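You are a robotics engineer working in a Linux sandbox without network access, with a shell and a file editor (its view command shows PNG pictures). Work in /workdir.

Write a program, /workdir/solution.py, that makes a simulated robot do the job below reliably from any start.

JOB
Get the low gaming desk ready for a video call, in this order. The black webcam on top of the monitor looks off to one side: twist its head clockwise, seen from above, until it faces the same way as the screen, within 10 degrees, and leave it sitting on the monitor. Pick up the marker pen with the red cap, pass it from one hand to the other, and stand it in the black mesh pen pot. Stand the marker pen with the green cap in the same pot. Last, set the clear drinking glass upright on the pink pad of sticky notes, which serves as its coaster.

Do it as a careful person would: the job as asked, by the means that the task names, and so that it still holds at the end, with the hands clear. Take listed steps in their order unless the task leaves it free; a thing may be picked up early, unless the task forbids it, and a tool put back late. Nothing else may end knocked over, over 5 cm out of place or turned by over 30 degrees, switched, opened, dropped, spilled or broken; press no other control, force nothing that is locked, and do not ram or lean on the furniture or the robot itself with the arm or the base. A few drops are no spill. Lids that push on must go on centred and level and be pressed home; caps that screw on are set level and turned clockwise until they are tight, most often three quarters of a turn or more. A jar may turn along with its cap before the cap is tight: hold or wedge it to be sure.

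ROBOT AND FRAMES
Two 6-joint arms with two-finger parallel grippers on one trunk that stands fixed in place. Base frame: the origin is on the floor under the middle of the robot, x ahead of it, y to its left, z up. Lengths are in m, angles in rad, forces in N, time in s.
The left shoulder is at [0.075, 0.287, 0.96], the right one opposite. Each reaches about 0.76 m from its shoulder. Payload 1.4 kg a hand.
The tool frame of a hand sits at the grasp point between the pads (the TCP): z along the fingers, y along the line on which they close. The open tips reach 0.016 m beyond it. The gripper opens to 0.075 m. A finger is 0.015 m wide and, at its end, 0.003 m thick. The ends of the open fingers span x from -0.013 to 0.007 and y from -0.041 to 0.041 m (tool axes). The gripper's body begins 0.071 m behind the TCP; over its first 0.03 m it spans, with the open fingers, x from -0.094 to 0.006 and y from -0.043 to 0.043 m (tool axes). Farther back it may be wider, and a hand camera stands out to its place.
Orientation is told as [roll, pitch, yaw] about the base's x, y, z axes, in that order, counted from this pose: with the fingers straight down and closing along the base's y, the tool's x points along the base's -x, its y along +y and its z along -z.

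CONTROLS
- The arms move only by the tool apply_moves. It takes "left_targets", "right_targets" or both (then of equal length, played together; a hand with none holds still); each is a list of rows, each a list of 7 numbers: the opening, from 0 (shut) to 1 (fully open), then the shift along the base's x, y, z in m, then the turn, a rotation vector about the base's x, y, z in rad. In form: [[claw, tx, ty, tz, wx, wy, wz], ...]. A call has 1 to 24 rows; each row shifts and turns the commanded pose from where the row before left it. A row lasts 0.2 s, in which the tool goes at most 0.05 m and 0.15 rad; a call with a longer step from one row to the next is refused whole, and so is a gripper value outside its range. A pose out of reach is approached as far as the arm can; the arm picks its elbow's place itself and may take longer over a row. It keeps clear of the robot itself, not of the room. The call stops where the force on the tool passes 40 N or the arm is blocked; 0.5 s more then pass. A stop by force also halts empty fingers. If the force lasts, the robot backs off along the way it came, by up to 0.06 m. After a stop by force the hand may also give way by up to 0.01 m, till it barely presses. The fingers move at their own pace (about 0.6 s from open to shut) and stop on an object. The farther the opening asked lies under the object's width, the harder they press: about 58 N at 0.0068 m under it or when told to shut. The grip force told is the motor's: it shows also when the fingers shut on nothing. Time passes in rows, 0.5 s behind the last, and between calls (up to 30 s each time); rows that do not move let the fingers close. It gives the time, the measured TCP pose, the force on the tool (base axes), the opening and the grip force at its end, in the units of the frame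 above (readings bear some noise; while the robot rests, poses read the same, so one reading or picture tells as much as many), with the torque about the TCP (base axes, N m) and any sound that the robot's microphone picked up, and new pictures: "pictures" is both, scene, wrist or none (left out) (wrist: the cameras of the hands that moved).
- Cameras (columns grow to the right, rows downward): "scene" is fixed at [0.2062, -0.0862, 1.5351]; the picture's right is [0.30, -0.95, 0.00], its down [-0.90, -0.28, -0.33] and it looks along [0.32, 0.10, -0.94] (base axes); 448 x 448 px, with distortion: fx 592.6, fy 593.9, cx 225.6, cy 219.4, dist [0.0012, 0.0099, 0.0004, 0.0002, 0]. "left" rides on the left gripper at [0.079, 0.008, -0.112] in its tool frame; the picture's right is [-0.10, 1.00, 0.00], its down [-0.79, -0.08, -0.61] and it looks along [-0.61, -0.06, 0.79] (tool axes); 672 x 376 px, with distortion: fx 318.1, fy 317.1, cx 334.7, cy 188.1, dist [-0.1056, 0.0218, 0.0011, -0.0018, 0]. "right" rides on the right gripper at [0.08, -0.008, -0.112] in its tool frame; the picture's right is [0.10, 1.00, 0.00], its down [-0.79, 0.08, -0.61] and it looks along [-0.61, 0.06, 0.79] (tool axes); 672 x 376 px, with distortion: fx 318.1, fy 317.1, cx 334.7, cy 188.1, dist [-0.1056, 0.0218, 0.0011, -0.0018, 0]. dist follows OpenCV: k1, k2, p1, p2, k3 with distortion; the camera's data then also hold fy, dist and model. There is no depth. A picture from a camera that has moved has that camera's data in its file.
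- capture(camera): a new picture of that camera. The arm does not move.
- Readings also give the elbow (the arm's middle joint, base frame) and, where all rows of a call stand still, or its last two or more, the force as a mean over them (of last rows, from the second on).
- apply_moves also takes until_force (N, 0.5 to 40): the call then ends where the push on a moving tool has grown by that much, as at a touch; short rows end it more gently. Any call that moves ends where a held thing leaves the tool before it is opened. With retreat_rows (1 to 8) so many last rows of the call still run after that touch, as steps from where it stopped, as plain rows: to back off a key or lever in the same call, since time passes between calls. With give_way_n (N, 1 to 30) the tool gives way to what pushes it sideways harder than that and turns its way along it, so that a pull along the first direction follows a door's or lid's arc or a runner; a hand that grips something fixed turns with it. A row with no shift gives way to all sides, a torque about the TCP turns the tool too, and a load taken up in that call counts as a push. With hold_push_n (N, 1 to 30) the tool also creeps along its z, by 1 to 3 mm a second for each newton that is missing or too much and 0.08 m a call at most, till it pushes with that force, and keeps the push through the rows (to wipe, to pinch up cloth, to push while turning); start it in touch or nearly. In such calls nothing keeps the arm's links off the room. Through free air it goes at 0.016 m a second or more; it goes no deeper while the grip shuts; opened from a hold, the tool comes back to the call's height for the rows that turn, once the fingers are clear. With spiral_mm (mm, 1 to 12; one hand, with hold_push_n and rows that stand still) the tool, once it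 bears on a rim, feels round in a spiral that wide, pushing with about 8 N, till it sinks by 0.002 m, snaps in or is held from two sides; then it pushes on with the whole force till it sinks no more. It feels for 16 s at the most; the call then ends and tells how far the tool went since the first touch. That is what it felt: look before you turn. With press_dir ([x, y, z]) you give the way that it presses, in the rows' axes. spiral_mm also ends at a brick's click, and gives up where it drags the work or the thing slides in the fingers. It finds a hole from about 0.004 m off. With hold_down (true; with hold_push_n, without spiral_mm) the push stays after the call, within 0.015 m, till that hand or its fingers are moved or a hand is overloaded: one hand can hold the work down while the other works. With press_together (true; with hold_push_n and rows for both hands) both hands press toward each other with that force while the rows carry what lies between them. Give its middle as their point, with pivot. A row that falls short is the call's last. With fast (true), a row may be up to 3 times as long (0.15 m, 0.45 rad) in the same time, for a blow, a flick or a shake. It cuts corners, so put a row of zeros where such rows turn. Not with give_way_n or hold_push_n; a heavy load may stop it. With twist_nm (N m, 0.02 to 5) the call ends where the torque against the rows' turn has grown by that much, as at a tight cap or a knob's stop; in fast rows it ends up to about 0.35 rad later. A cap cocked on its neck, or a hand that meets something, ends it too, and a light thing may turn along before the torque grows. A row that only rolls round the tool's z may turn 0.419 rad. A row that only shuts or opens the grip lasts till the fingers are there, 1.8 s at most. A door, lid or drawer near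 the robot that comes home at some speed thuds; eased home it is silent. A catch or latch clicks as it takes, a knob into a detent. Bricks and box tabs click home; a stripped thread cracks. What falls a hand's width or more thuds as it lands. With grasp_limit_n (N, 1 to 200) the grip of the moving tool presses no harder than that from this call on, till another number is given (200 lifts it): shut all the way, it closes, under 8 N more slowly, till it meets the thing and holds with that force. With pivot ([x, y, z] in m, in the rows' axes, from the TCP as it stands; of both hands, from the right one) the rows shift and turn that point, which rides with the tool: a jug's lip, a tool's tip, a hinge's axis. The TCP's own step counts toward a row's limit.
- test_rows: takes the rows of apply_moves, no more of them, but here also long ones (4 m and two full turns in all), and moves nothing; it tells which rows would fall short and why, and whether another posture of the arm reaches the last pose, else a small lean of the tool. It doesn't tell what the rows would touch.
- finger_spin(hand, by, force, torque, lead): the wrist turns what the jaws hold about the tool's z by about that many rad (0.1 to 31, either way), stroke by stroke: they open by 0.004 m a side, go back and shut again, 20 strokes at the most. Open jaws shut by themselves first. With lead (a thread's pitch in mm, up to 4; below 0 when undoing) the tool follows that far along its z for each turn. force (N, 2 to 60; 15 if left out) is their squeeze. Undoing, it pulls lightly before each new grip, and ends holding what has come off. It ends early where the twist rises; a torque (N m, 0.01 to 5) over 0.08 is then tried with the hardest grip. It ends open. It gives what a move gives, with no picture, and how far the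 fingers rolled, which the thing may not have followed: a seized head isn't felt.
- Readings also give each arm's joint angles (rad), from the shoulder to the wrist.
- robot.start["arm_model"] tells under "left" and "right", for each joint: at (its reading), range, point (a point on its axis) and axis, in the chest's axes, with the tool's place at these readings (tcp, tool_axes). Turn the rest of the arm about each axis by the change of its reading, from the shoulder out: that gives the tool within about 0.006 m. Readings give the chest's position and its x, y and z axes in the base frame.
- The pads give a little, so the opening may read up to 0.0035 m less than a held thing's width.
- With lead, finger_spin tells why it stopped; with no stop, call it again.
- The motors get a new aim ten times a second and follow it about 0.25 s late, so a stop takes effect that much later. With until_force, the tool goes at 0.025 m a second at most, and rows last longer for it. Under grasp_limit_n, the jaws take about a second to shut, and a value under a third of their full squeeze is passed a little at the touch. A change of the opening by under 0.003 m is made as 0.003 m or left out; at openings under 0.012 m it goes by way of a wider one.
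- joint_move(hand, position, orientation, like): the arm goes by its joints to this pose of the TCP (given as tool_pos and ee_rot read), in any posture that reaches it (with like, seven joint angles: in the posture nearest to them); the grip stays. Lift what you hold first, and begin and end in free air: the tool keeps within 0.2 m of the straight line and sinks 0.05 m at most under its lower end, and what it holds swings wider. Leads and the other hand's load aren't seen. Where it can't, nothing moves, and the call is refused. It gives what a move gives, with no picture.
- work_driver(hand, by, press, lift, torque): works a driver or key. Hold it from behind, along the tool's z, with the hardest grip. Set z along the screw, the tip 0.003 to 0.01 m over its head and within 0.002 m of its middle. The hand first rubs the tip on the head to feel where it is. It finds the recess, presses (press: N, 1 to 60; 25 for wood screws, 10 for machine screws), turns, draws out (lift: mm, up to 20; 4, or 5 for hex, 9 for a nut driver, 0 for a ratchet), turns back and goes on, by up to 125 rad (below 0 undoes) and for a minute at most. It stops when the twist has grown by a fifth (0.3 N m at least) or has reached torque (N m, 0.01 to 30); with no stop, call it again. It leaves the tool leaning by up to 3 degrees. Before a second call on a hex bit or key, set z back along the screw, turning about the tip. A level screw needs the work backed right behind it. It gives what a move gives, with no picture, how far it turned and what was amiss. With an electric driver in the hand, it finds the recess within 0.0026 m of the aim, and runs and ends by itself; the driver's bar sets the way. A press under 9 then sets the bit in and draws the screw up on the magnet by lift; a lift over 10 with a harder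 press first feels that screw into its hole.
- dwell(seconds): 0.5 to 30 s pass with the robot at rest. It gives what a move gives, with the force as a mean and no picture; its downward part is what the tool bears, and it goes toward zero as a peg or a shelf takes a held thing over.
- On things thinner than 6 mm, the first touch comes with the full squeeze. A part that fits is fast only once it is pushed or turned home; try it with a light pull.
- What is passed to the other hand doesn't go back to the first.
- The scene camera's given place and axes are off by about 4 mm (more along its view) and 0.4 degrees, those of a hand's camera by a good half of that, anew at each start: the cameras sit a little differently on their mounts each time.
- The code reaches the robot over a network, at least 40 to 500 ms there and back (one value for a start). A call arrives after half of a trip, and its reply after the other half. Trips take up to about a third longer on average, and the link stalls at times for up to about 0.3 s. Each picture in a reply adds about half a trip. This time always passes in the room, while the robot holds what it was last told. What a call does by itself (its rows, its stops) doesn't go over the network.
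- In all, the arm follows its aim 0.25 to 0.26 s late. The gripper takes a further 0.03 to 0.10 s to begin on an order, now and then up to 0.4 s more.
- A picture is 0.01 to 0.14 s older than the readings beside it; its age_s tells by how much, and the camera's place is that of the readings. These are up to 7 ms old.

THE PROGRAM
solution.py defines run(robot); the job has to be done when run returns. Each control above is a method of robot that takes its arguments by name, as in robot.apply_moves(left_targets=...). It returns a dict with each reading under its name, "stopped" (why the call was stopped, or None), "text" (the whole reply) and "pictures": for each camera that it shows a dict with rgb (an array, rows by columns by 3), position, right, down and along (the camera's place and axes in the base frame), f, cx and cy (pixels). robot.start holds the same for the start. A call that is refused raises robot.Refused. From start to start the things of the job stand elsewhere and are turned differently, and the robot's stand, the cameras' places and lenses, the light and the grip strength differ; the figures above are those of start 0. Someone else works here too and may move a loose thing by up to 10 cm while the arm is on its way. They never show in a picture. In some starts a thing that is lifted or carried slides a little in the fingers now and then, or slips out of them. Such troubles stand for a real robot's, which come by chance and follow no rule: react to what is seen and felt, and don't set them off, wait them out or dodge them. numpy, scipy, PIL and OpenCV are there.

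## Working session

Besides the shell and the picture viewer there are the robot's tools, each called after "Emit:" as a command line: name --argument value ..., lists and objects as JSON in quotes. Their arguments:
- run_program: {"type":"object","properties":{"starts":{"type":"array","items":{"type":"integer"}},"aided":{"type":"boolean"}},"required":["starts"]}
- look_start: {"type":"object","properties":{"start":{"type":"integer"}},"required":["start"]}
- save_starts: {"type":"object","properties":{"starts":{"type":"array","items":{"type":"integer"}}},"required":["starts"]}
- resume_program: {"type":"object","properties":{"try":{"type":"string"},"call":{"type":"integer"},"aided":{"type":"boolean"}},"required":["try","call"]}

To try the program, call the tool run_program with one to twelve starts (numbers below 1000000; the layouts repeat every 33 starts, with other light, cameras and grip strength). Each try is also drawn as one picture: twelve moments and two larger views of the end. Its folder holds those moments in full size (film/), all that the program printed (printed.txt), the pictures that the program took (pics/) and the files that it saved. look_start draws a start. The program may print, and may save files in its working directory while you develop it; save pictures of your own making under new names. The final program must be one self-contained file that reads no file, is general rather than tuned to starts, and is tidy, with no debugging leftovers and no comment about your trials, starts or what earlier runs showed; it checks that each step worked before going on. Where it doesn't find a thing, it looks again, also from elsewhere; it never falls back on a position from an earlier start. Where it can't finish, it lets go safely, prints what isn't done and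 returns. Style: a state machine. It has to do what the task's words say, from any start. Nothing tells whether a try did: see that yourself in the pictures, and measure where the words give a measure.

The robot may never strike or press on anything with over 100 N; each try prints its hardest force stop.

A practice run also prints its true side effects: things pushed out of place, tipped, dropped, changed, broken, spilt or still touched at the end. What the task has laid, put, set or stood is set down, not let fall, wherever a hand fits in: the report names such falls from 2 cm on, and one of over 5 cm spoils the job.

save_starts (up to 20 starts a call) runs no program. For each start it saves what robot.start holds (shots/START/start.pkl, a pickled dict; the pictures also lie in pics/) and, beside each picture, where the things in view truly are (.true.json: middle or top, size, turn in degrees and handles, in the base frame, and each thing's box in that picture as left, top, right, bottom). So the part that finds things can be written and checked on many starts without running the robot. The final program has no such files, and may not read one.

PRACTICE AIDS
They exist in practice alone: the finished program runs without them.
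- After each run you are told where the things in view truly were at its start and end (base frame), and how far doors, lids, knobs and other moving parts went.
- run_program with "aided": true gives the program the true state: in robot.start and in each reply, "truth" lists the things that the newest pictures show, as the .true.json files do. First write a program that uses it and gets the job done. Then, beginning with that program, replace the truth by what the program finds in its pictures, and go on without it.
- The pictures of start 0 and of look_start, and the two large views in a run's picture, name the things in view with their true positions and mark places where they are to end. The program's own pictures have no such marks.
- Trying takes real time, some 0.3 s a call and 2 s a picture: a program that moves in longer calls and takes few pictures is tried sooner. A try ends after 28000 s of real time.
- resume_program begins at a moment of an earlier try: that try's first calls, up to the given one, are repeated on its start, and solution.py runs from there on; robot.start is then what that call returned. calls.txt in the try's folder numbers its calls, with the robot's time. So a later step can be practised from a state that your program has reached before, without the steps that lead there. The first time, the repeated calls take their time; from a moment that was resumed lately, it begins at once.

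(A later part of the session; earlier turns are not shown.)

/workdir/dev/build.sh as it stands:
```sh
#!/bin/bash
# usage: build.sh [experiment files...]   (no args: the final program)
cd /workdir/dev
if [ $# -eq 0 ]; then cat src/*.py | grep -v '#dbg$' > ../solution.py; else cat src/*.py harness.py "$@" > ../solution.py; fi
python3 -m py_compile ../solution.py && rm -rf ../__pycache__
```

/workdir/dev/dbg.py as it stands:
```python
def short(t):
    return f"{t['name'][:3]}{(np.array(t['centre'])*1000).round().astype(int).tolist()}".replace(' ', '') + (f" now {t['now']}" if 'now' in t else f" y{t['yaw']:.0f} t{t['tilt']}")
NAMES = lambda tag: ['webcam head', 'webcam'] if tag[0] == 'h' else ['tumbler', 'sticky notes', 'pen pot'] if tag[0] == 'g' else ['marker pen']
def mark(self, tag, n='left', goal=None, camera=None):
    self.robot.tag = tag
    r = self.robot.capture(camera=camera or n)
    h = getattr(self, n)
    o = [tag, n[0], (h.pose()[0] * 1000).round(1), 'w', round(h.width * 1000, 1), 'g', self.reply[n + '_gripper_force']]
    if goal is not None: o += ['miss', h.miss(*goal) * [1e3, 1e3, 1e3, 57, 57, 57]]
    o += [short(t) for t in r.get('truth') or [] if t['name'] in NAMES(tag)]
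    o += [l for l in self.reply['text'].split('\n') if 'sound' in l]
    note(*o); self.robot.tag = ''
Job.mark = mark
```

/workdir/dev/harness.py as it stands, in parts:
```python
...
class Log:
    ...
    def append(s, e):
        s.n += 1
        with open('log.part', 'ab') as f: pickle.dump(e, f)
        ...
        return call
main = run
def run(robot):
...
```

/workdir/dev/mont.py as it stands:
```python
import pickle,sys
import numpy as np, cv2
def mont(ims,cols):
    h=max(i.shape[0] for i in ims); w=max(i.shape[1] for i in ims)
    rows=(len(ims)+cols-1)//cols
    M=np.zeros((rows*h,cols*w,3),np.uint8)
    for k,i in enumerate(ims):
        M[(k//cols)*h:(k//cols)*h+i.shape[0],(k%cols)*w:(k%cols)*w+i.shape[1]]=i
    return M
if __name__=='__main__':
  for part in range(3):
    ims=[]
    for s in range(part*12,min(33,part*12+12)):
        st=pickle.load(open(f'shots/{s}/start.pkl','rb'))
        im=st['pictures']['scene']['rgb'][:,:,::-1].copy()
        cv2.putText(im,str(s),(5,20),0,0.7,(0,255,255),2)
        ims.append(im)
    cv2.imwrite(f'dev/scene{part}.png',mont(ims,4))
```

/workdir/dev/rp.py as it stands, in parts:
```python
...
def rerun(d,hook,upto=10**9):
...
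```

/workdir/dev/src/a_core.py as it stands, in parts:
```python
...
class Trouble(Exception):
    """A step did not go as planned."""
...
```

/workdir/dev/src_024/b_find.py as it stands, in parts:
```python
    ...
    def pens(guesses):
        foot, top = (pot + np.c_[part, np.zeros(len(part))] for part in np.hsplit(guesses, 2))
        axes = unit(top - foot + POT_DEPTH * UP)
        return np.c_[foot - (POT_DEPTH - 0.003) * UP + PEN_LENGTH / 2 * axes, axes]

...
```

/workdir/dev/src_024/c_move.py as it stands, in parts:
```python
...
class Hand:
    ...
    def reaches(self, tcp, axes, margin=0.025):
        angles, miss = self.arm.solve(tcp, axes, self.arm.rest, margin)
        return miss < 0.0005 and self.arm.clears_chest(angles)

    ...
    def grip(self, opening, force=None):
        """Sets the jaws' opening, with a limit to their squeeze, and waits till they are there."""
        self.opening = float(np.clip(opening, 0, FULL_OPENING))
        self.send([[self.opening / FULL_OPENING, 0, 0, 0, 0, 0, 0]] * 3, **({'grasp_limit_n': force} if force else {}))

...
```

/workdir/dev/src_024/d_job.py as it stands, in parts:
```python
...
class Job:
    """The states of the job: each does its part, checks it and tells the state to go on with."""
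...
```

```bash
cd /workdir/dev; head -30 x6.py; head -20 x5.py; ls ../runs/023_start40 ../runs/023_start40/pics | head -20; cat w.py
```

```text
def main(robot):
    def show(t, r): print(t, r['right_tool_pos'], r['right_ee_rot'], r['clock'], [l[:150] for l in r['text'].split('\n') if 'reach' in l or 'stop' in l]); return r
    show('start', robot.start)
    show('up', robot.apply_moves(right_targets=[[1, 0.0, 0, 0.04, 0, 0, 0]] * 15))
    r = show('down', robot.apply_moves(right_targets=[[1, -0.0, 0, -0.04, 0, 0, 0]] * 8))
    r = show('down', robot.apply_moves(right_targets=[[1, 0.01, 0, -0.0, 0, 0, 0]] * 3))
    for k in range(2):
        r = show('joint', robot.joint_move(hand='right', position=r['right_tool_pos'], orientation=r['right_ee_rot'], like=r['right_joint angles']))
    print(r['text'][-200:])
    r = show('still', robot.apply_moves(right_targets=[[1, 0.0, 0, -0.0, 0, 0, 0]] * 2))
    r = show('joint', robot.joint_move(hand='right', position=[0.35, -0.25, 0.9], orientation=[0, 0, 0], like=r['right_joint angles']))
    r = show('z+.05', robot.apply_moves(right_targets=[[1, 0.0, 0, 0.025, 0, 0, 0]] * 2))
    r = show('z-.05', robot.apply_moves(right_targets=[[1, 0.0, 0, -0.025, 0, 0, 0]] * 2))
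    r = show('body', robot.apply_moves(right_targets=[[1, -0.02, 0, 0, 0, 0, 0]] * 12))
    r = show('back', robot.apply_moves(right_targets=[[1, 0.02, 0, 0, 0, 0, 0]] * 12))

ROWS=[[0.0, 0.001551080317760023, 0.0017347596125291687, 0.005029435446228914, 0.0034758689483702703, -0.003112474266427463, -9.761527774137804e-06], [0.0, -0.00024548318556633086, -0.0002746273108885089, 0.007924898923927448, -6.44640543744275e-05, 5.832076757389258e-05, 4.283223385032404e-06], [0.0, -0.00035984814228495754, -0.00040289347524441466, 0.01189132679524374, -8.121761986364922e-05, 7.53961230326949e-05, 6.1745404021120605e-06], [0.0, -0.0003514237998668013, -0.00039286391749004945, 0.011896456870435168, -6.071228928010409e-05, 5.427893978431735e-05, -7.602780549410991e-08], [0.0, -0.0003434307472063858, -0.0003839307479716614, 0.011900626066687292, -4.16887696619697e-05, 3.727406938123807e-05, -3.863153503436416e-08], [0.0, -0.0003359417415901289, -0.0003755601135837505, 0.011904322677618095, -2.3989524257882942e-05, 2.1448757484423353e-05, -1.529987634804299e-08], [0.0, -0.0003288544834818552, -0.00036763805658812654, 0.011907707463600259, -7.307691281332417e-06, 6.530769910261695e-06, -9.187016481393736e-12], [0.0, -0.001791310426480841, -0.002002569040942981, 0.011280787401958703, -0.006975176910612511, 0.006239338317598878, 1.042824267076988e-08], [0.0, -0.0003156173739966017, -0.0003528410075106514, 0.011913938312697603, 2.3791867209625287e-05, -2.128386637189082e-05, 1.7737942621008817e-08], [0.0, -0.00030939927686440827, -0.00034588991631728794, 0.01191698823510945, 3.8458648254715854e-05, -3.4402501915463476e-05, 2.2928300678596758e-08], [0.0, -0.0003034274166882067, -0.0003392139987777876, 0.011920093021780098, 5.263502270514622e-05, -4.708290303541972e-05, 2.660741216005132e-08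], [0.0, -0.0002977013376235238, -0.0003328127702157402, 0.011923306199889794, 6.635674569095087e-05, -5.9356914313767254e-05, 2.9139738562143938e-08], [0.0, -0.0006489893937919877, -0.00724756808231114, 0.001970804991980879, 0.013896327722763318, 0.0022032730250892535, 0.006199972403959885], [0.0, -0.0005870573705442084, -0.012295229645157224, -0.0005115393613578378, -0.0008960878299079957, -0.0006532023091581541, 0.0002217718854777971], [0.0, -0.0005792432428094463, -0.012305589872226907, -0.0004889092766182657, -0.0009182214656803104, -0.000708636412356926, 0.0002313915263144828], [0.0, -0.000571247744424741, -0.012316613446710534, -0.0004661957057925381, -0.0009443406873713288, -0.0007658765853629673, 0.00024085741886176304], [0.0, -0.0005631475595210267, -0.012328381941025424, -0.000443410921906251, -0.0009747895619797663, -0.0008247095634598629, 0.0002500476516411676], [0.0, -0.0005550383744625798, -0.012340973033225067, -0.00042057812642393166, -0.0010099420845755375, -0.0008848270311979389, 0.00025879797026244386], [0.0, -0.0005470377688205907, -0.012354458701847315, -0.0003977315252235991, -0.0010501696129922536, -0.0009458183717442249, 0.00026691219837645286], [0.0, -0.000539288267789817, -0.012368901438696511, -0.00037491644568854454, -0.0010958232490179797, -0.0010071568206452169, 0.00027415892008072443], [0.0, -0.0005319599881094539, -0.012384349198978267, -0.00035218925618241137, -0.00114721146795458, -0.0010681866357323583, 0.00028026866116289263], [0.0, -0.0005252524767034861, -0.0124008289719372, -0.00032961690817923106, -0.0012045724749972589, -0.0011281128674675812, 0.00028493197115177004]]
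def main(robot):
    r=robot.apply_moves(right_targets=[[0]*7]*5,grasp_limit_n=200); note(r['right_gripper_force'],r['right_width'])
    rows=ROWS+[ROWS[-1]]*8
    for i in range(0,len(rows),3):
        r=robot.apply_moves(right_targets=rows[i:i+3],pictures='wrist')
        t=[t for t in r['truth'] if t['name']=='tumbler']
        p=np.array(r['right_tool_pos'])
        note(i,p*1e3,r['right_width'],r['right_gripper_force'],r['right_wrist_force'],r['stopped'],*[((np.array(t['centre'])-p)*1e3,t['tilt']) for t in t])
        if r['stopped']: break
../runs/023_start40:
calls.txt
film
film.png
log.pkl
notes.txt
pics
printed.txt
solution.py

../runs/023_start40/pics:
000_left.json
000_left.png
000_right.json
000_right.png
000_scene.json
000_scene.png
003_right.json
003_right.png
006_right.json
import sys,cv2,numpy as np,pickle,glob,fnmatch
sys.path.insert(0,'/workdir/dev')
from mont import mont
def pics(pattern,tags):
    for d in sorted(sum([glob.glob('/workdir/runs/'+p) for p in pattern.split(',')],[])):
        log=pickle.load(open(d+'/log.pkl','rb'))
        for i,(tag,name,kw,r) in enumerate(log):
            if any(fnmatch.fnmatch(tag,t) or t==str(i) for t in tags):
                for c,p in (r.get('pictures') or {}).items():
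                    yield d.split('/')[-1],f'{i} {tag}',c,p
if __name__=='__main__':
    out,cols,sc,g,pattern,tags=sys.argv[1],int(sys.argv[2]),float(sys.argv[3]),float(sys.argv[4]),sys.argv[5],sys.argv[6].split(',')
    crop=[int(v) for v in sys.argv[7].split(',')] if len(sys.argv)>7 else None
    ims=[]
    for d,tag,c,p in pics(pattern,tags):
        im=p['rgb'][:,:,::-1]
        if crop: im=im[crop[1]:crop[3],crop[0]:crop[2]]
        im=(255*(im/255.)**g).astype(np.uint8)
        im=cv2.resize(im,None,fx=sc,fy=sc,interpolation=cv2.INTER_CUBIC if sc>1 else cv2.INTER_AREA)
        cv2.putText(im,d[9:]+': '+tag,(5,15),0,0.45,(0,255,255),1); ims.append(im)
    cv2.imwrite(out,mont(ims,cols))
```

```bash
cd /workdir/dev; cat > x7.py <<'E'
# fault injection, chosen by layout (pot position)
def main(robot):
    t = {t['name']: t for t in robot.start['truth']}
    pot = tuple(int(round(v * 1000)) for v in t['pen pot']['centre'][:2]) if 'pen pot' in t else None
    fault = {(355, -88): 'A', (295, -140): 'B', (341, -35): 'C', (302, -150): 'D', (352, -50): 'E', (302, -100): 'G'}.get(pot, 'A')
    print('fault', fault, pot)
    done = []
    def drop(hand):
        done.append(1); hand.grip(0.04); hand.grip(0)
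    old_mark = Job.mark
    def mark(self, tag, n='left', goal=None, camera=None):
        old_mark(self, tag, n, goal, camera)
        if done: return
        if fault == 'A' and tag == 'up' and self.colour is red: drop(self.left)
        if fault == 'B' and tag == 'up' and self.colour is green: drop(self.left)
        if fault == 'C' and tag == 'taken' and self.colour is red: drop(self.right)
        if fault == 'G' and tag == 'take' and self.colour is green: drop(self.left)
        if (fault == 'D' and tag == 'taken') or (fault == 'E' and tag == 'ghover'):
            done.append(1); self.tries = 99; raise Trouble('forced')
    Job.mark = mark
    RUN(robot)
E
sed -i 's/^main = run$/main = RUN = run/' harness.py; ./build.sh dbg.py x7.py
```

```text
(no output)
```

Emit:
run_program --starts '[201,202,203,206,208,210]' --aided true

```text
start 201: the program ran to its end; ended at 597 s after 276 calls; force stops 0; side effects: none; picture: runs/026_start201/film.png
truly, at the start (base frame, m): webcam head middle [0.563, 0.046, 0.739], turned to 40.0 degrees (shut -60.0, open 60.0); marker pen middle [0.343, 0.04, 0.409], turned -90.0 degrees; pen pot middle [0.355, -0.088, 0.357], turned 0.0 degrees; marker pen middle [0.367, 0.04, 0.409], turned -90.0 degrees; tumbler middle [0.355, 0.04, 0.354], turned -90.0 degrees; sticky notes middle [0.349, -0.187, 0.313], turned 102.0 degrees; webcam middle [0.569, 0.046, 0.695], turned -90.0 degrees
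truly, at the end (base frame, m): webcam head middle [0.562, 0.042, 0.739], turned to -0.0 degrees (shut -60.0, open 60.0); marker pen middle [0.341, -0.088, 0.377], turned 160.0 degrees; pen pot middle [0.355, -0.088, 0.357], turned 0.0 degrees; marker pen middle [0.349, -0.068, 0.378], turned 169.0 degrees; tumbler middle [0.349, -0.185, 0.364], turned -84.0 degrees; sticky notes middle [0.349, -0.187, 0.313], turned 102.0 degrees; headset middle [0.407, 0.253, 0.37], turned -90.0 degrees; webcam middle [0.569, 0.042, 0.695], turned -92.0 degrees; lamp cord middle [0.329, 0.415, 0.359]; forward mouse button middle [0.441, -0.262, 0.33], slid to -0.0 (shut 0.0, open 0.001); menu mouse button middle [0.458, -0.313, 0.334], slid to -0.0 (shut 0.0, open 0.001); scroll wheel middle [0.464, -0.297, 0.334], turned to -0.0 degrees (shut 0.0, open 360.0); main mouse button middle [0.464, -0.281, 0.334], slid to -0.0 (shut 0.0, open 0.001); mouse middle [0.429, -0.292, 0.329], turned -99.0 degrees; keypad enter key middle [0.436, -0.219, 0.333], slid to -0.0 (shut 0.0, open 0.004); headset volume wheel middle [0.354, 0.174, 0.336], turned to 120.0 degrees (shut 0.0, open 240.0)
truly, parts that move: webcam head turns from -60 (shut) to 60 (open) degrees: 40 at the start, -0 to 40 on the way, -0 at the end; monitor screen turns from -4 (shut) to 15 (open) degrees: -0 at the start, -0.2 to -0 on the way, -0.2 at the end; keypad zero key slides from 0 (shut) to 4 (open) mm: -0 at the start, -0 to -0 on the way, -0 at the end; forward arrow key slides from 0 (shut) to 4 (open) mm: -0 at the start, -0 to -0 on the way, -0 at the end; decimal key slides from 0 (shut) to 4 (open) mm: -0 at the start, -0 to -0 on the way, -0 at the end; down arrow key slides from 0 (shut) to 4 (open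) mm: -0 at the start, -0 to -0 on the way, -0 at the end; back arrow key slides from 0 (shut) to 4 (open) mm: -0 at the start, -0 to -0 on the way, -0 at the end; keypad one key slides from 0 (shut) to 4 (open) mm: -0 at the start, -0 to -0 on the way, -0 at the end
fault A (355, -88)
pick_pen: the pen is not in the left hand
The job is done.

start 202: the program ran to its end; ended at 521 s after 278 calls; force stops 0; side effects: none; picture: runs/026_start202/film.png
truly, at the start (base frame, m): webcam head middle [0.513, -0.004, 0.739], turned to 40.0 degrees (shut -60.0, open 60.0); marker pen middle [0.293, -0.01, 0.409], turned -90.0 degrees; pen pot middle [0.295, -0.14, 0.357], turned -88.0 degrees; marker pen middle [0.317, -0.01, 0.409], turned -90.0 degrees; tumbler middle [0.305, -0.01, 0.354], turned -90.0 degrees; sticky notes middle [0.305, -0.245, 0.313], turned -90.0 degrees; webcam middle [0.519, -0.004, 0.695], turned -90.0 degrees
truly, at the end (base frame, m): webcam head middle [0.512, -0.007, 0.739], turned to -0.2 degrees (shut -60.0, open 60.0); marker pen middle [0.278, -0.14, 0.378], turned 170.0 degrees; pen pot middle [0.295, -0.14, 0.357], turned -88.0 degrees; marker pen middle [0.288, -0.123, 0.377], turned 167.0 degrees; tumbler middle [0.308, -0.245, 0.364], turned -84.0 degrees; sticky notes middle [0.305, -0.245, 0.313], turned -90.0 degrees; lamp plug middle [0.209, 0.44, 0.5], turned -6.0 degrees; decimal key middle [0.377, -0.251, 0.332], slid to -0.0 (shut 0.0, open 0.004); keypad enter key middle [0.386, -0.269, 0.333], slid to -0.0 (shut 0.0, open 0.004); keypad zero key middle [0.377, -0.232, 0.332], slid to -0.0 (shut 0.0, open 0.004); forward mouse button middle [0.391, -0.312, 0.33], slid to -0.0 (shut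 0.0, open 0.001); mouse middle [0.379, -0.342, 0.329], turned -99.0 degrees; keypad three key middle [0.396, -0.251, 0.333], slid to -0.0 (shut 0.0, open 0.004); forward arrow key middle [0.378, -0.209, 0.332], slid to -0.0 (shut 0.0, open 0.004); keypad two key middle [0.396, -0.232, 0.333], slid to -0.0 (shut 0.0, open 0.004); main mouse button middle [0.414, -0.331, 0.334], slid to -0.0 (shut 0.0, open 0.001)
truly, parts that move: webcam head turns from -60 (shut) to 60 (open) degrees: 40 at the start, -0.2 to 40 on the way, -0.2 at the end; monitor screen turns from -4 (shut) to 15 (open) degrees: -0 at the start, -0.2 to -0 on the way, -0.2 at the end; back arrow key slides from 0 (shut) to 4 (open) mm: -0 at the start, -0 to -0 on the way, -0 at the end; down arrow key slides from 0 (shut) to 4 (open) mm: -0 at the start, -0 to -0 on the way, -0 at the end; second control key slides from 0 (shut) to 4 (open) mm: -0 at the start, -0 to -0 on the way, -0 at the end; up arrow key slides from 0 (shut) to 4 (open) mm: -0 at the start, -0 to -0 on the way, -0 at the end; second shift key slides from 0 (shut) to 4 (open) mm: -0 at the start, -0 to -0 on the way, -0 at the end; forward arrow key slides from 0 (shut) to 4 (open) mm: -0 at the start, -0 to -0 on the way, -0 at the end
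fault B (295, -140)
pick_pen: the pen is not in the left hand
The job is done.

start 203: the program ran to its end; ended at 426 s after 213 calls; force stops 0; side effects: marker was dropped, not set down; picture: runs/026_start203/film.png
truly, at the start (base frame, m): webcam head middle [0.563, 0.096, 0.739], turned to 40.0 degrees (shut -60.0, open 60.0); marker pen middle [0.343, 0.09, 0.409], turned -90.0 degrees; pen pot middle [0.341, -0.035, 0.357], turned 95.0 degrees; marker pen middle [0.367, 0.09, 0.409], turned -90.0 degrees; tumbler middle [0.355, 0.09, 0.354], turned -90.0 degrees; sticky notes middle [0.355, -0.145, 0.313], turned -90.0 degrees; webcam middle [0.569, 0.096, 0.695], turned -90.0 degrees
truly, at the end (base frame, m): webcam head middle [0.562, 0.094, 0.739], turned to -0.2 degrees (shut -60.0, open 60.0); marker pen middle [0.43, -0.041, 0.345], turned -73.0 degrees; pen pot middle [0.341, -0.035, 0.357], turned 95.0 degrees; marker pen middle [0.372, 0.099, 0.41], turned -87.0 degrees; tumbler middle [0.355, 0.09, 0.354], turned -90.0 degrees; sticky notes middle [0.355, -0.145, 0.313], turned -90.0 degrees; webcam middle [0.569, 0.094, 0.695], turned -91.0 degrees; headset middle [0.407, 0.303, 0.37], turned -90.0 degrees; lamp plug middle [0.259, 0.54, 0.5], turned -6.0 degrees; headset volume wheel middle [0.354, 0.224, 0.336], turned to 120.0 degrees (shut 0.0, open 240.0); monitor screen middle [0.561, 0.04, 0.524], turned to -0.2 degrees (shut -4.0, open 15.0); control key middle [0.434, 0.191, 0.332], slid to -0.0 (shut 0.0, open 0.004); menu mouse button middle [0.458, -0.263, 0.334], slid to -0.0 (shut 0.0, open 0.001); shift key middle [0.452, 0.182, 0.333], slid to -0.0 (shut 0.0, open 0.004); menu key middle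 [0.433, 0.168, 0.332], slid to -0.0 (shut 0.0, open 0.004); scroll wheel middle [0.464, -0.247, 0.334], turned to -0.0 degrees (shut 0.0, open 360.0)
truly, parts that move: webcam head turns from -60 (shut) to 60 (open) degrees: 40 at the start, -0.2 to 40 on the way, -0.2 at the end; monitor screen turns from -4 (shut) to 15 (open) degrees: -0 at the start, -0.2 to -0 on the way, -0.2 at the end; decimal key slides from 0 (shut) to 4 (open) mm: -0 at the start, -0 to -0 on the way, -0 at the end; keypad enter key slides from 0 (shut) to 4 (open) mm: -0 at the start, -0 to -0 on the way, -0 at the end; keypad zero key slides from 0 (shut) to 4 (open) mm: -0 at the start, -0 to -0 on the way, -0 at the end; keypad three key slides from 0 (shut) to 4 (open) mm: -0 at the start, -0 to -0 on the way, -0 at the end; forward arrow key slides from 0 (shut) to 4 (open) mm: -0 at the start, -0 to -0 on the way, -0 at the end; keypad two key slides from 0 (shut) to 4 (open) mm: -0 at the start, -0 to -0 on the way, -0 at the end
fault C (341, -35)
pass_pen: the pen is not in the right hand
pick_pen: the left hand does not get to its place
pick_pen: the left hand does not get to its place
pick_pen: the left hand does not get to its place
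pick_pen: the left hand does not get to its place
pick_pen: the left hand does not get to its place
Not done: pass the red pen over and stand it in the pot; stand the green pen in the pot; set the glass on the pad; take the hands clear

start 206: the program ran to its end; ended at 220 s after 114 calls; force stops 0; side effects: none; picture: runs/026_start206/film.png
truly, at the start (base frame, m): webcam head middle [0.513, -0.004, 0.739], turned to 40.0 degrees (shut -60.0, open 60.0); marker pen middle [0.293, -0.01, 0.409], turned -90.0 degrees; pen pot middle [0.302, -0.15, 0.357], turned -90.0 degrees; marker pen middle [0.317, -0.01, 0.409], turned -90.0 degrees; tumbler middle [0.305, -0.01, 0.354], turned -90.0 degrees; sticky notes middle [0.305, -0.245, 0.313], turned -90.0 degrees; webcam middle [0.519, -0.004, 0.695], turned -90.0 degrees; monitor screen middle [0.511, -0.061, 0.524], turned to -0.0 degrees (shut -4.0, open 15.0)
truly, at the end (base frame, m): webcam head middle [0.513, -0.006, 0.739], turned to -1.8 degrees (shut -60.0, open 60.0); marker pen middle [0.288, 0.002, 0.385], turned 152.0 degrees; pen pot middle [0.302, -0.15, 0.357], turned -90.0 degrees; marker pen middle [0.317, -0.01, 0.409], turned -90.0 degrees; tumbler middle [0.305, -0.01, 0.354], turned -90.0 degrees; sticky notes middle [0.305, -0.245, 0.313], turned -90.0 degrees; monitor screen middle [0.511, -0.061, 0.524], turned to -0.2 degrees (shut -4.0, open 15.0); headset middle [0.357, 0.203, 0.37], turned -90.0 degrees; lamp cord middle [0.279, 0.364, 0.359]; keypad enter key middle [0.386, -0.269, 0.333], slid to -0.0 (shut 0.0, open 0.004); decimal key middle [0.377, -0.251, 0.332], slid to -0.0 (shut 0.0, open 0.004); webcam middle [0.519, -0.006, 0.695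], turned -90.0 degrees; keypad three key middle [0.396, -0.251, 0.333], slid to -0.0 (shut 0.0, open 0.004); plus key middle [0.423, -0.27, 0.334], slid to -0.0 (shut 0.0, open 0.004); keypad six key middle [0.414, -0.251, 0.334], slid to -0.0 (shut 0.0, open 0.004); keypad zero key middle [0.377, -0.232, 0.332], slid to -0.0 (shut 0.0, open 0.004)
truly, parts that move: webcam head turns from -60 (shut) to 60 (open) degrees: 40 at the start, -1.8 to 40.2 on the way, -1.8 at the end; monitor screen turns from -4 (shut) to 15 (open) degrees: -0 at the start, -0.2 to -0 on the way, -0.2 at the end; back arrow key slides from 0 (shut) to 4 (open) mm: -0 at the start, -0 to -0 on the way, -0 at the end; down arrow key slides from 0 (shut) to 4 (open) mm: -0 at the start, -0 to -0 on the way, -0 at the end; second control key slides from 0 (shut) to 4 (open) mm: -0 at the start, -0 to -0 on the way, -0 at the end; up arrow key slides from 0 (shut) to 4 (open) mm: -0 at the start, -0 to -0 on the way, -0 at the end; second shift key slides from 0 (shut) to 4 (open) mm: -0 at the start, -0 to -0 on the way, -0 at the end; forward arrow key slides from 0 (shut) to 4 (open) mm: -0 at the start, -0 to -0 on the way, -0 at the end
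fault D (302, -150)
pass_pen: forced
Not done: pass the red pen over and stand it in the pot; stand the green pen in the pot; set the glass on the pad; take the hands clear

start 208: the program ran to its end; ended at 488 s after 340 calls; force stops 0; side effects: none; picture: runs/026_start208/film.png
truly, at the start (base frame, m): webcam head middle [0.563, 0.096, 0.739], turned to 40.0 degrees (shut -60.0, open 60.0); marker pen middle [0.343, 0.09, 0.409], turned -90.0 degrees; pen pot middle [0.352, -0.05, 0.357], turned -90.0 degrees; marker pen middle [0.367, 0.09, 0.409], turned -90.0 degrees; tumbler middle [0.355, 0.09, 0.354], turned -90.0 degrees; sticky notes middle [0.355, -0.145, 0.313], turned -90.0 degrees; webcam middle [0.569, 0.096, 0.695], turned -90.0 degrees
truly, at the end (base frame, m): webcam head middle [0.562, 0.093, 0.739], turned to -0.1 degrees (shut -60.0, open 60.0); marker pen middle [0.335, -0.052, 0.378], turned 168.0 degrees; pen pot middle [0.352, -0.05, 0.357], turned -90.0 degrees; marker pen middle [0.345, -0.034, 0.378], turned 166.0 degrees; tumbler middle [0.354, 0.089, 0.354], turned -91.0 degrees; sticky notes middle [0.355, -0.145, 0.313], turned -90.0 degrees; webcam middle [0.569, 0.093, 0.695], turned -91.0 degrees; headset middle [0.407, 0.303, 0.37], turned -90.0 degrees; lamp plug middle [0.259, 0.54, 0.5], turned -6.0 degrees; menu mouse button middle [0.458, -0.263, 0.334], slid to -0.0 (shut 0.0, open 0.001); scroll wheel middle [0.464, -0.247, 0.334], turned to -0.0 degrees (shut 0.0, open 360.0); mouse middle [0.429, -0.242, 0.329], turned -99.0 degrees; main mouse button middle [0.464, -0.231, 0.334], slid to -0.0 (shut 0.0, open 0.001); monitor screen middle [0.561, 0.04, 0.524], turned to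 -0.2 degrees (shut -4.0, open 15.0); control key middle [0.434, 0.191, 0.332], slid to -0.0 (shut 0.0, open 0.004); lamp cord middle [0.329, 0.465, 0.359]
truly, parts that move: webcam head turns from -60 (shut) to 60 (open) degrees: 40 at the start, -0.1 to 40 on the way, -0.1 at the end; monitor screen turns from -4 (shut) to 15 (open) degrees: -0 at the start, -0.2 to -0 on the way, -0.2 at the end; decimal key slides from 0 (shut) to 4 (open) mm: -0 at the start, -0 to -0 on the way, -0 at the end; keypad enter key slides from 0 (shut) to 4 (open) mm: -0 at the start, -0 to -0 on the way, -0 at the end; keypad zero key slides from 0 (shut) to 4 (open) mm: -0 at the start, -0 to -0 on the way, -0 at the end; keypad three key slides from 0 (shut) to 4 (open) mm: -0 at the start, -0 to -0 on the way, -0 at the end; keypad two key slides from 0 (shut) to 4 (open) mm: -0 at the start, -0 to -0 on the way, -0 at the end; forward arrow key slides from 0 (shut) to 4 (open) mm: -0 at the start, -0 to -0 on the way, -0 at the end
fault E (352, -50)
set_glass: forced
Not done: set the glass on the pad; take the hands clear

start 210: the program ran to its end; ended at 519 s after 241 calls; force stops 0; side effects: marker was dropped, not set down; picture: runs/026_start210/film.png
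truly, at the start (base frame, m): webcam head middle [0.513, 0.046, 0.739], turned to 40.0 degrees (shut -60.0, open 60.0); marker pen middle [0.293, 0.04, 0.409], turned -90.0 degrees; pen pot middle [0.302, -0.1, 0.357], turned -90.0 degrees; marker pen middle [0.317, 0.04, 0.409], turned -90.0 degrees; tumbler middle [0.305, 0.04, 0.354], turned -90.0 degrees; sticky notes middle [0.305, -0.195, 0.313], turned -90.0 degrees; webcam middle [0.519, 0.046, 0.695], turned -90.0 degrees
truly, at the end (base frame, m): webcam head middle [0.513, 0.044, 0.739], turned to -0.5 degrees (shut -60.0, open 60.0); marker pen middle [0.286, -0.102, 0.378], turned 159.0 degrees; pen pot middle [0.302, -0.1, 0.357], turned -90.0 degrees; marker pen middle [0.352, -0.048, 0.339], turned -2.0 degrees; tumbler middle [0.305, 0.04, 0.354], turned -90.0 degrees; sticky notes middle [0.305, -0.195, 0.313], turned -90.0 degrees; webcam middle [0.519, 0.045, 0.695], turned -90.0 degrees; headset middle [0.357, 0.253, 0.37], turned -90.0 degrees; menu mouse button middle [0.408, -0.313, 0.334], slid to -0.0 (shut 0.0, open 0.001); scroll wheel middle [0.414, -0.297, 0.334], turned to -0.0 degrees (shut 0.0, open 360.0); main mouse button middle [0.414, -0.281, 0.334], slid to -0.0 (shut 0.0, open 0.001); back mouse button middle [0.375, -0.26, 0.33], slid to -0.0 (shut 0.0, open 0.001); forward mouse button middle [0.391, -0.262, 0.33], slid to -0.0 (shut 0.0, open 0.001); lamp cord middle [0.279, 0.414, 0.359]; mouse middle [0.379, -0.292, 0.329], turned -99.0 degrees; keypad enter key middle [0.386, -0.219, 0.333], slid to -0.0 (shut 0.0, open 0.004)
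truly, parts that move: webcam head turns from -60 (shut) to 60 (open) degrees: 40 at the start, -0.5 to 40 on the way, -0.5 at the end; monitor screen turns from -4 (shut) to 15 (open) degrees: -0 at the start, -0.2 to -0 on the way, -0.2 at the end; forward arrow key slides from 0 (shut) to 4 (open) mm: -0 at the start, -0 to -0 on the way, -0 at the end; keypad zero key slides from 0 (shut) to 4 (open) mm: -0 at the start, -0 to -0 on the way, -0 at the end; keypad one key slides from 0 (shut) to 4 (open) mm: -0 at the start, -0 to -0 on the way, -0 at the end; down arrow key slides from 0 (shut) to 4 (open) mm: -0 at the start, -0 to -0 on the way, -0 at the end; keypad two key slides from 0 (shut) to 4 (open) mm: -0 at the start, -0 to -0 on the way, -0 at the end; decimal key slides from 0 (shut) to 4 (open) mm: -0 at the start, -0 to -0 on the way, -0 at the end
fault G (302, -100)
pass_pen: the pen is not in the right hand
pick_pen: it found no way there; nothing moved
pick_pen: it found no way there; nothing moved
pick_pen: the left hand was stopped (left hand out of reach, approached as far as the arm can)
pick_pen: it found no way there; nothing moved
pick_pen: the left hand was stopped (left hand out of reach, approached as far as the arm can)
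pick_pen: the left hand was stopped (left hand out of reach, approached as far as the arm can)
Not done: stand the green pen in the pot; set the glass on the pad; take the hands clear
```

```bash
cd /workdir/runs; python3 - <<'E'
import glob,re,numpy as np
rows=[]
for d in sorted(glob.glob('0[12]*_start*')):
    if d[:3]<'018' or d[:3] in('025','026','021'): continue
    try: L=open(d+'/notes.txt').read().split('\n')
    except: continue
    for l in L:
        if l.startswith('hold'):
            a,b=[np.array(x.split(),float) for x in re.findall(r'\[([^\]]*)\]',l)[:2]]
            e=b-a; rows.append((np.hypot(e[0],e[2]),e[3],d))
print(len(rows)); print([(round(a,1),round(b,1),d) for a,b,d in sorted(rows)[-10:]]); print([(round(a,1),round(b,1),d) for a,b,d in sorted(rows,key=lambda r:abs(r[1]))[-8:]])
print(np.percentile([r[0] for r in rows],[50,90,97]))
E
grep -h -A12 -m1 '^plan' 023_start37/notes.txt | grep -E 'ggrip|gup|ghover' | cut -c1-200; cd ../dev; python3 w.py a.png 3 0.62 0.7 '023_start40' 'gfound,trouble' 
```

```text
188
[(np.float64(3.8), np.float64(-0.5), '022_start38'), (np.float64(3.9), np.float64(-0.7), '022_start101'), (np.float64(4.0), np.float64(-3.9), '020_start29'), (np.float64(4.1), np.float64(-0.6), '023_start47'), (np.float64(4.1), np.float64(0.5), '022_start24'), (np.float64(4.1), np.float64(-0.8), '022_start35'), (np.float64(4.1), np.float64(-5.4), '020_start31'), (np.float64(4.2), np.float64(-1.3), '020_start30'), (np.float64(4.8), np.float64(-1.2), '020_start29'), (np.float64(4.9), np.float64(-3.9), '019_start13')]
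[(np.float64(3.8), np.float64(-3.7), '019_start19'), (np.float64(3.3), np.float64(-3.7), '019_start19'), (np.float64(4.0), np.float64(-3.9), '020_start29'), (np.float64(4.9), np.float64(-3.9), '019_start13'), (np.float64(3.1), np.float64(-4.1), '024_start33'), (np.float64(2.9), np.float64(-4.2), '019_start16'), (np.float64(2.5), np.float64(-4.7), '020_start29'), (np.float64(4.1), np.float64(-5.4), '020_start31')]
[1.95697854 3.4919869  4.0880691 ]
ggrip r [293.5 -56.6 393.1] w 5.0 g 33.6 miss [ 0.6 -1.   0.5 -0.1 -0.4 -0.3] pen[295,-140,357] y-88 t0 tum[300,-10,355] y-83 t1 sti[305,-245,313] y-90 t0
gup r [297.5 -52.7 415.4] w 4.8 g 31.6 miss [-3.4 -4.9 -1.9 -0.7  0.2 -0.1] pen[295,-140,357] y-88 t0 tum[301,-8,371] y-85 t2 sti[305,-245,313] y-90 t0
ghover r [ 288.3 -290.9  424.5] w 3.8 g 34.0 miss [ 1.4  0.1 -1.  -0.2 -0.1 -0.1] pen[295,-140,357] y-88 t0 tum[305,-246,378] y-90 t1 sti[305,-245,313] y-90 t0
```

View /workdir/dev/a.png

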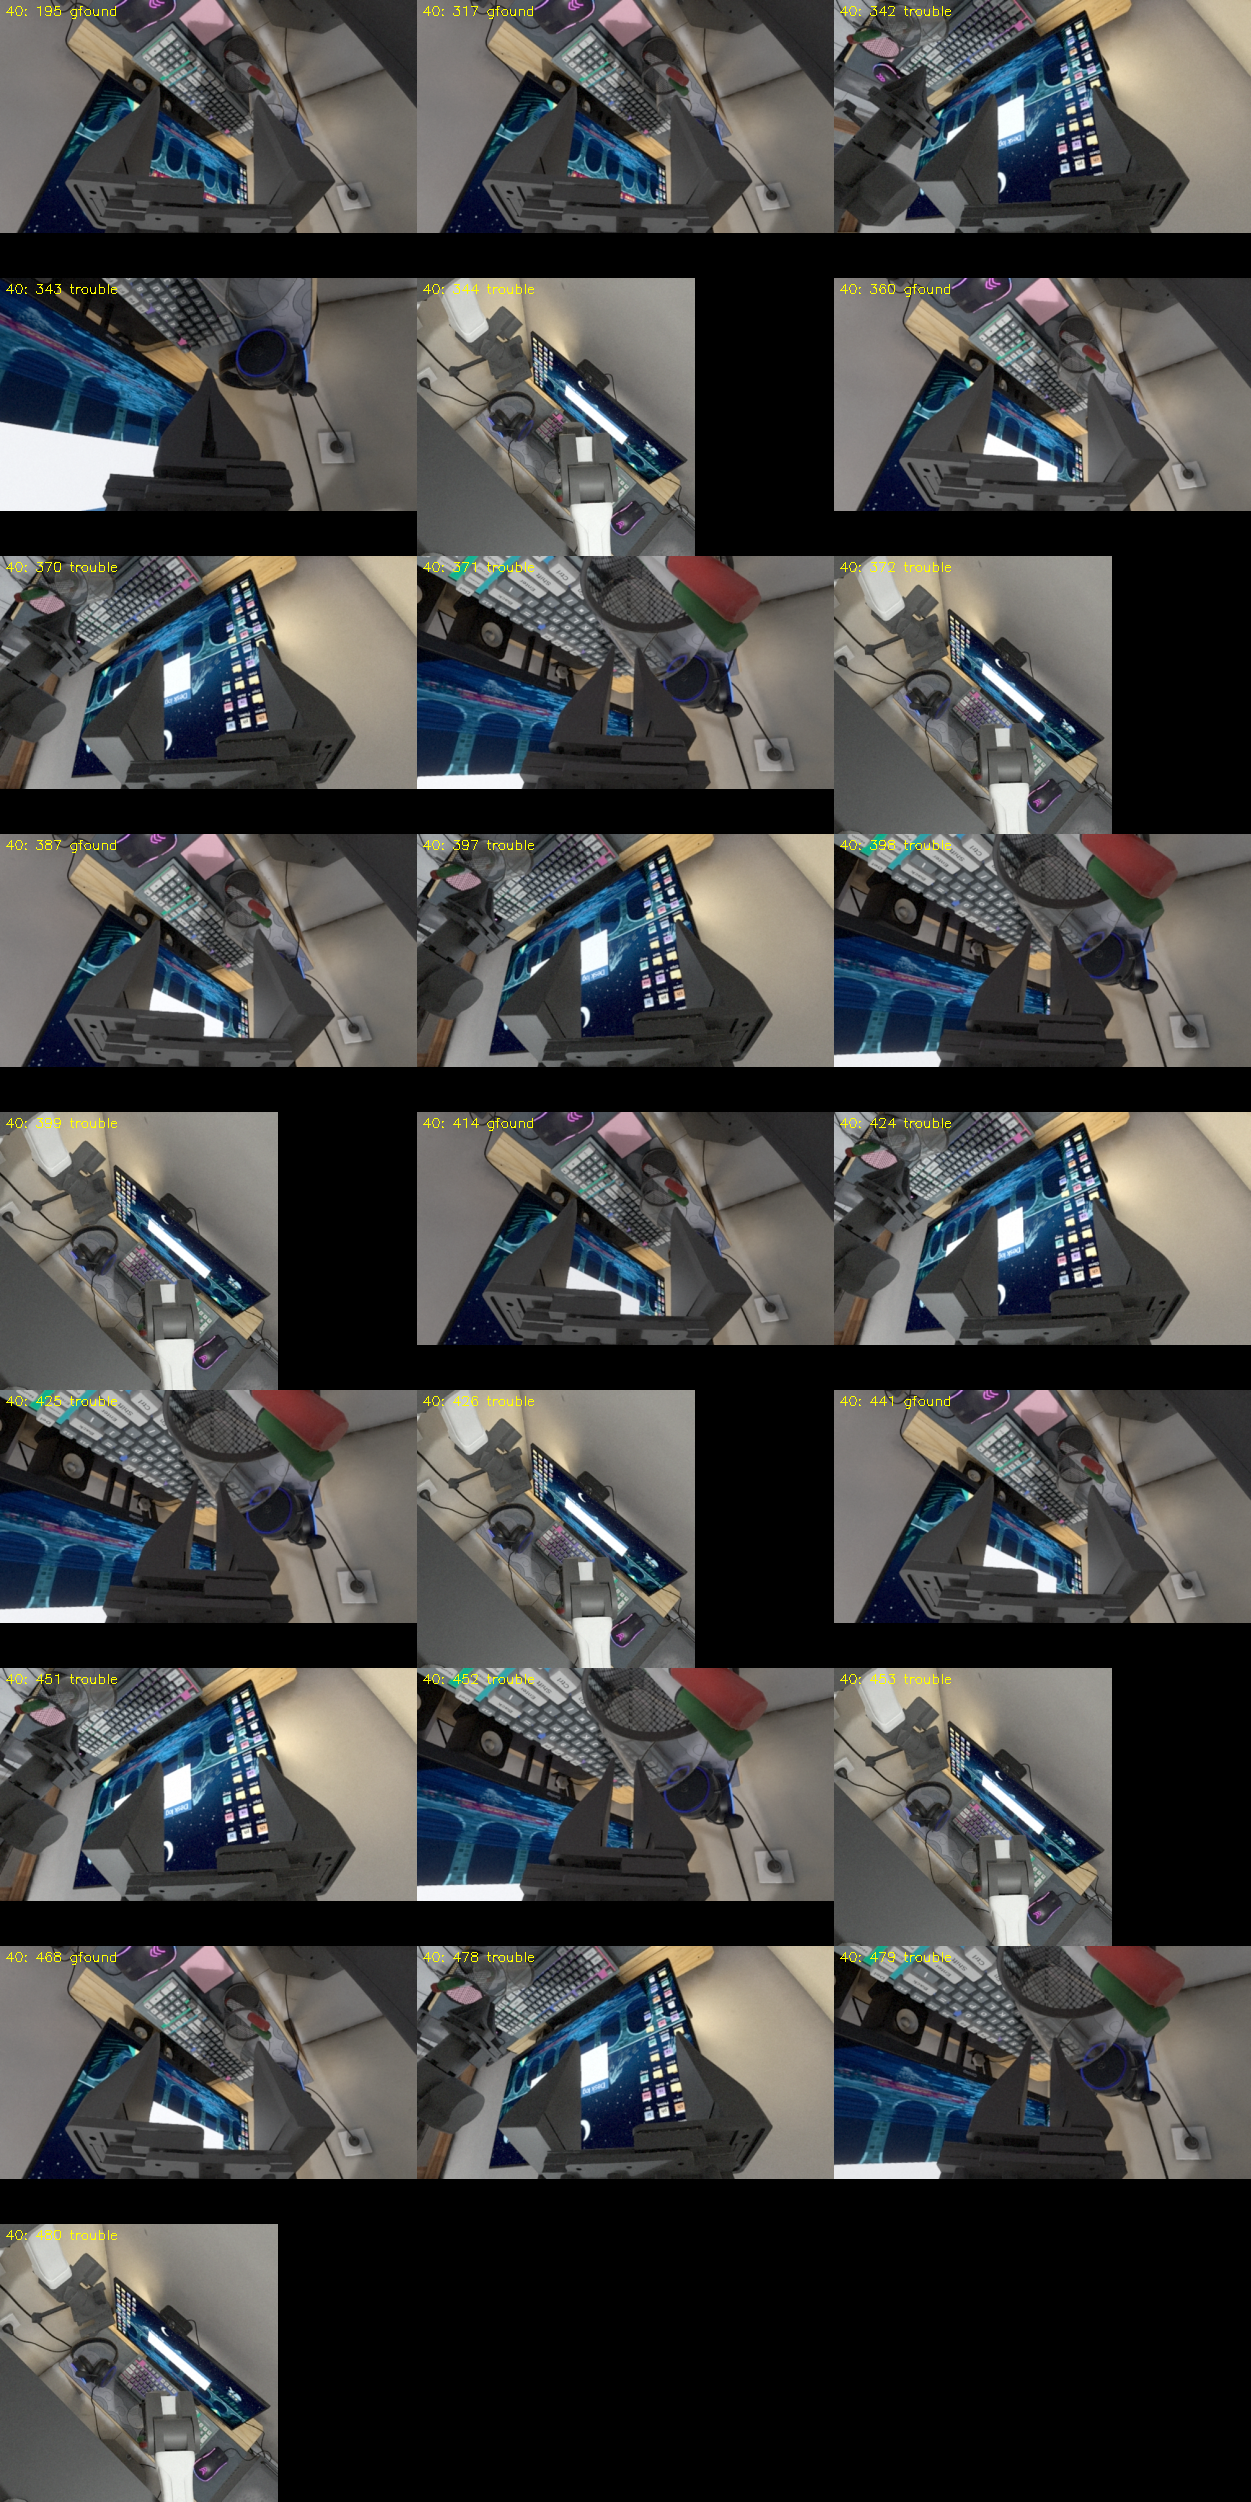

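```bash
cd /workdir/dev; cat rp.py; grep -h -E '^(seek pen|TROUBLE|trouble r)' ../runs/026_start20[123]/notes.txt ../runs/026_start210/notes.txt | cut -c1-170 | awk '!s[$0]++' | head -40
```

```text
"""replays a logged run with that run's own program; HOOK(job, index, name) is called after each call"""
import sys,pickle,numpy as np
def rerun(d,hook,upto=10**9):
    L=pickle.load(open(f'/workdir/runs/{d}/log.pkl','rb'))
    src=open(f'/workdir/runs/{d}/solution.py').read().split('# ================================================================ development harness')[0]
    G={'note':lambda *a:None}; exec(compile(src,'sol','exec'),G); G['Job'].mark=lambda *a,**k:None
    G['LOG']=type('L',(),{'n':0}); G['MISSES']=[]
    class Done(Exception): pass
    class R:
        class Refused(Exception): pass
        def __init__(s): s.i=0; s.start=L[0][3]
        def __getattr__(s,name):
            def call(**kw):
                hook(G,J[0],s.i)
                s.i+=1
                while L[s.i][0]: s.i+=1
                if s.i>upto: raise Done
                assert L[s.i][1]==name,(s.i,L[s.i][1],name); return L[s.i][3]
            return call
    J=[]; init=G['Job'].__init__
    def init2(self,robot): J.append(self); init(self,robot)
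    G['Job'].__init__=init2
    try: G['run'](R())
    except Done: pass
    return G,J[0]
seek pen [332.3  40.4 408.8] [  1.5 -57.2  -2.1] 1.0
TROUBLE the pen is not in the left hand
trouble r [ 349.8 -318.8  866.2] w 3.1 g 0.0 mar[340,39,409] y-87 t18 mar[367,40,409] y-89 t0
seek pen [328.6  40.4 409. ] [  4.8 -57.   -2.6] 1.0
seek pen [355.7  41.5 408.1] [  2.6 -57.1  -3.3] 0.94
seek pen [287.5 -16.9 409.8] [ -1.6 -57.3  -1.6] 0.9
seek pen [311.7 -18.1 405.9] [ -1.4 -57.3  -1.9] 0.98
trouble r [ 350.4 -290.9  661.6] w 75.0 g 0.0 mar[278,-140,379] y168 t72 mar[315,-8,409] y-91 t18
seek pen [309.8 -16.1 406. ] [ -1.5 -57.2  -2.9] 0.96
seek pen [331.8  95.8 409. ] [  1.7 -57.3  -1.4] 1.04
TROUBLE the pen is not in the right hand
trouble r [362.5 -22.4 575.9] w 0.0 g 30.6 mar[430,-41,345] y-73 t58 mar[372,99,410] y-87 t18
seek pen [419.5 -32.3 351.2] [ 23.3 -49.2 -17.8] 0.76
TROUBLE the left hand does not get to its place
trouble r [ 351.1 -289.9  660.6] w 74.6 g 0.0 mar[430,-41,345] y-73 t58 mar[372,99,410] y-87 t18
seek pen [421.  -31.9 341.7] [ 19.8 -53.7  -3.5] 0.94
trouble r [ 351.3 -290.4  660.6] w 74.6 g 0.0 mar[430,-41,345] y-73 t58 mar[372,99,410] y-87 t18
seek pen [421.  -31.9 339.8] [ 19.6 -53.7  -3.4] 0.93
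trouble r [ 351.3 -290.5  660.9] w 74.6 g 0.1 mar[430,-41,345] y-73 t58 mar[372,99,410] y-87 t18
seek pen [418.8 -31.2 347.2] [ 21.1 -51.8 -12.4] 0.92
trouble r [ 351.9 -290.5  661.3] w 74.6 g 0.1 mar[430,-41,345] y-73 t58 mar[372,99,410] y-87 t18
seek pen [420.  -32.  342.7] [ 20.4 -53.1  -7.2] 0.94
trouble r [ 351.6 -290.5  661.3] w 74.6 g 0.1 mar[430,-41,345] y-73 t58 mar[372,99,410] y-87 t18
seek pen [288.2  45.6 408.4] [  1.7 -57.2  -1.9] 0.88
seek pen [312.5  47.6 407.5] [  1.7 -57.2  -1.8] 1.02
trouble r [342.9 -20.7 577.8] w 0.0 g 33.6 mar[286,-102,378] y159 t70 mar[352,-48,339] y-2 t21
seek pen [346.  -38.6 334.2] [54.2 -0.5 18.6] 0.89
TROUBLE it found no way there; nothing moved
trouble r [ 354.5 -291.6  661.7] w 11.0 g 0.1 mar[286,-102,378] y159 t70 mar[352,-48,339] y-2 t21
seek pen [346.  -38.7 333.1] [54.1 -0.8 18.7] 0.94
trouble r [ 354.8 -291.6  661.8] w 11.0 g 0.2 mar[286,-102,378] y159 t70 mar[352,-48,339] y-2 t21
seek pen [346.4 -39.2 332.5] [53.5  0.1 20.5] 0.91
TROUBLE the left hand was stopped (left hand out of reach, approached as far as the arm can)
trouble r [ 355.4 -291.9  662.3] w 11.0 g 0.0 mar[286,-102,378] y159 t70 mar[352,-48,339] y-2 t21
seek pen [346.1 -38.9 332.6] [54.2 -0.7 18.6] 0.93
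trouble r [ 356.  -292.3  662.9] w 11.0 g 0.1 mar[286,-102,378] y159 t70 mar[352,-48,339] y-2 t21
seek pen [345.9 -39.  332.1] [53.7 -0.3 20. ] 0.93
trouble r [ 356.6 -292.2  663.4] w 11.0 g 0.1 mar[286,-102,378] y159 t70 mar[352,-48,339] y-2 t21
seek pen [345.5 -38.9 333. ] [54.2 -0.8 18.5] 0.95
trouble r [ 356.6 -292.2  663.4] w 11.0 g 0.0 mar[286,-102,378] y159 t70 mar[352,-48,339] y-2 t21
```

```bash
cd /workdir/dev; cat > t22.py <<'E'
import sys,glob,os,numpy as np,multiprocessing as mp
from rp import rerun
import pickle,re
def one(d):
    notes=open(f'/workdir/runs/{d}/notes.txt').read()
    calls=[int(x) for x in re.findall(r'== pick_pen call (\d+)',notes)][:3]
    out=[]
    def hook(G,job,i):
        if calls and i>=calls[0]-1:
            calls.pop(0)
            pen=job.pens[job.colour]; o=[]
            for tilt in (25,10,0,40):
                for flip in (1,-1):
                    axes=G['attitude'](np.degrees(np.arctan2(flip*pen[4],flip*pen[3])),tilt)
                    tcp=pen[:3]-0.005*flip*pen[3:]+0.007*G['UP']; tcp[2]=max(tcp[2],job.level+0.019)
                    o.append(''.join(str(int(job.left.reaches(tcp,axes,m))) for m in (0.004,0.012,0.025))+str(int(job.left.reaches(*G['backed']((tcp,axes),0.12),0.012))))
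            out.append(f'{d} {(pen[:3]*1000).round()} {o}')
    rerun(d,hook,calls[-1]+1)
    return '\n'.join(out)
if __name__=='__main__':
    with mp.Pool(4) as p:
        for o in p.imap(one,sys.argv[1:]): print(o,flush=True)
E
nproc; OMP_NUM_THREADS=1 timeout 550 python3 t22.py 026_start203 026_start210 026_start202 023_start35 023_start68 023_start39 024_start41 024_start75 2>&1 | tail -30; ls -d ../runs/023*
```

```text
2
"""
Traceback (most recent call last):
  File "/workdir/dev/t22.py", line 18, in one
    rerun(d,hook,calls[-1]+1)
    ~~~~~^^^^^^^^^^^^^^^^^^^^
  File "/workdir/dev/rp.py", line 23, in rerun
    try: G['run'](R())
         ~~~~~~~~^^^^^
  File "sol", line 1376, in run
  File "sol", line 1155, in stand_pen
  File "sol", line 892, in look_at
  File "sol", line 700, in can_follow
  File "/workdir/dev/rp.py", line 18, in call
    assert L[s.i][1]==name,(s.i,L[s.i][1],name); return L[s.i][3]
           ^^^^^^^^^^^^^^^
AssertionError: (100, 'apply_moves', 'test_rows')
"""

The above exception was the direct cause of the following exception:

Traceback (most recent call last):
  File "/workdir/dev/t22.py", line 22, in <module>
    for o in p.imap(one,sys.argv[1:]): print(o,flush=True)
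             ~~~~~~^^^^^^^^^^^^^^^^^^
AssertionError: (100, 'apply_moves', 'test_rows')
../runs/023_start101
../runs/023_start34
../runs/023_start37
../runs/023_start39
../runs/023_start40
../runs/023_start42
../runs/023_start43
../runs/023_start47
```

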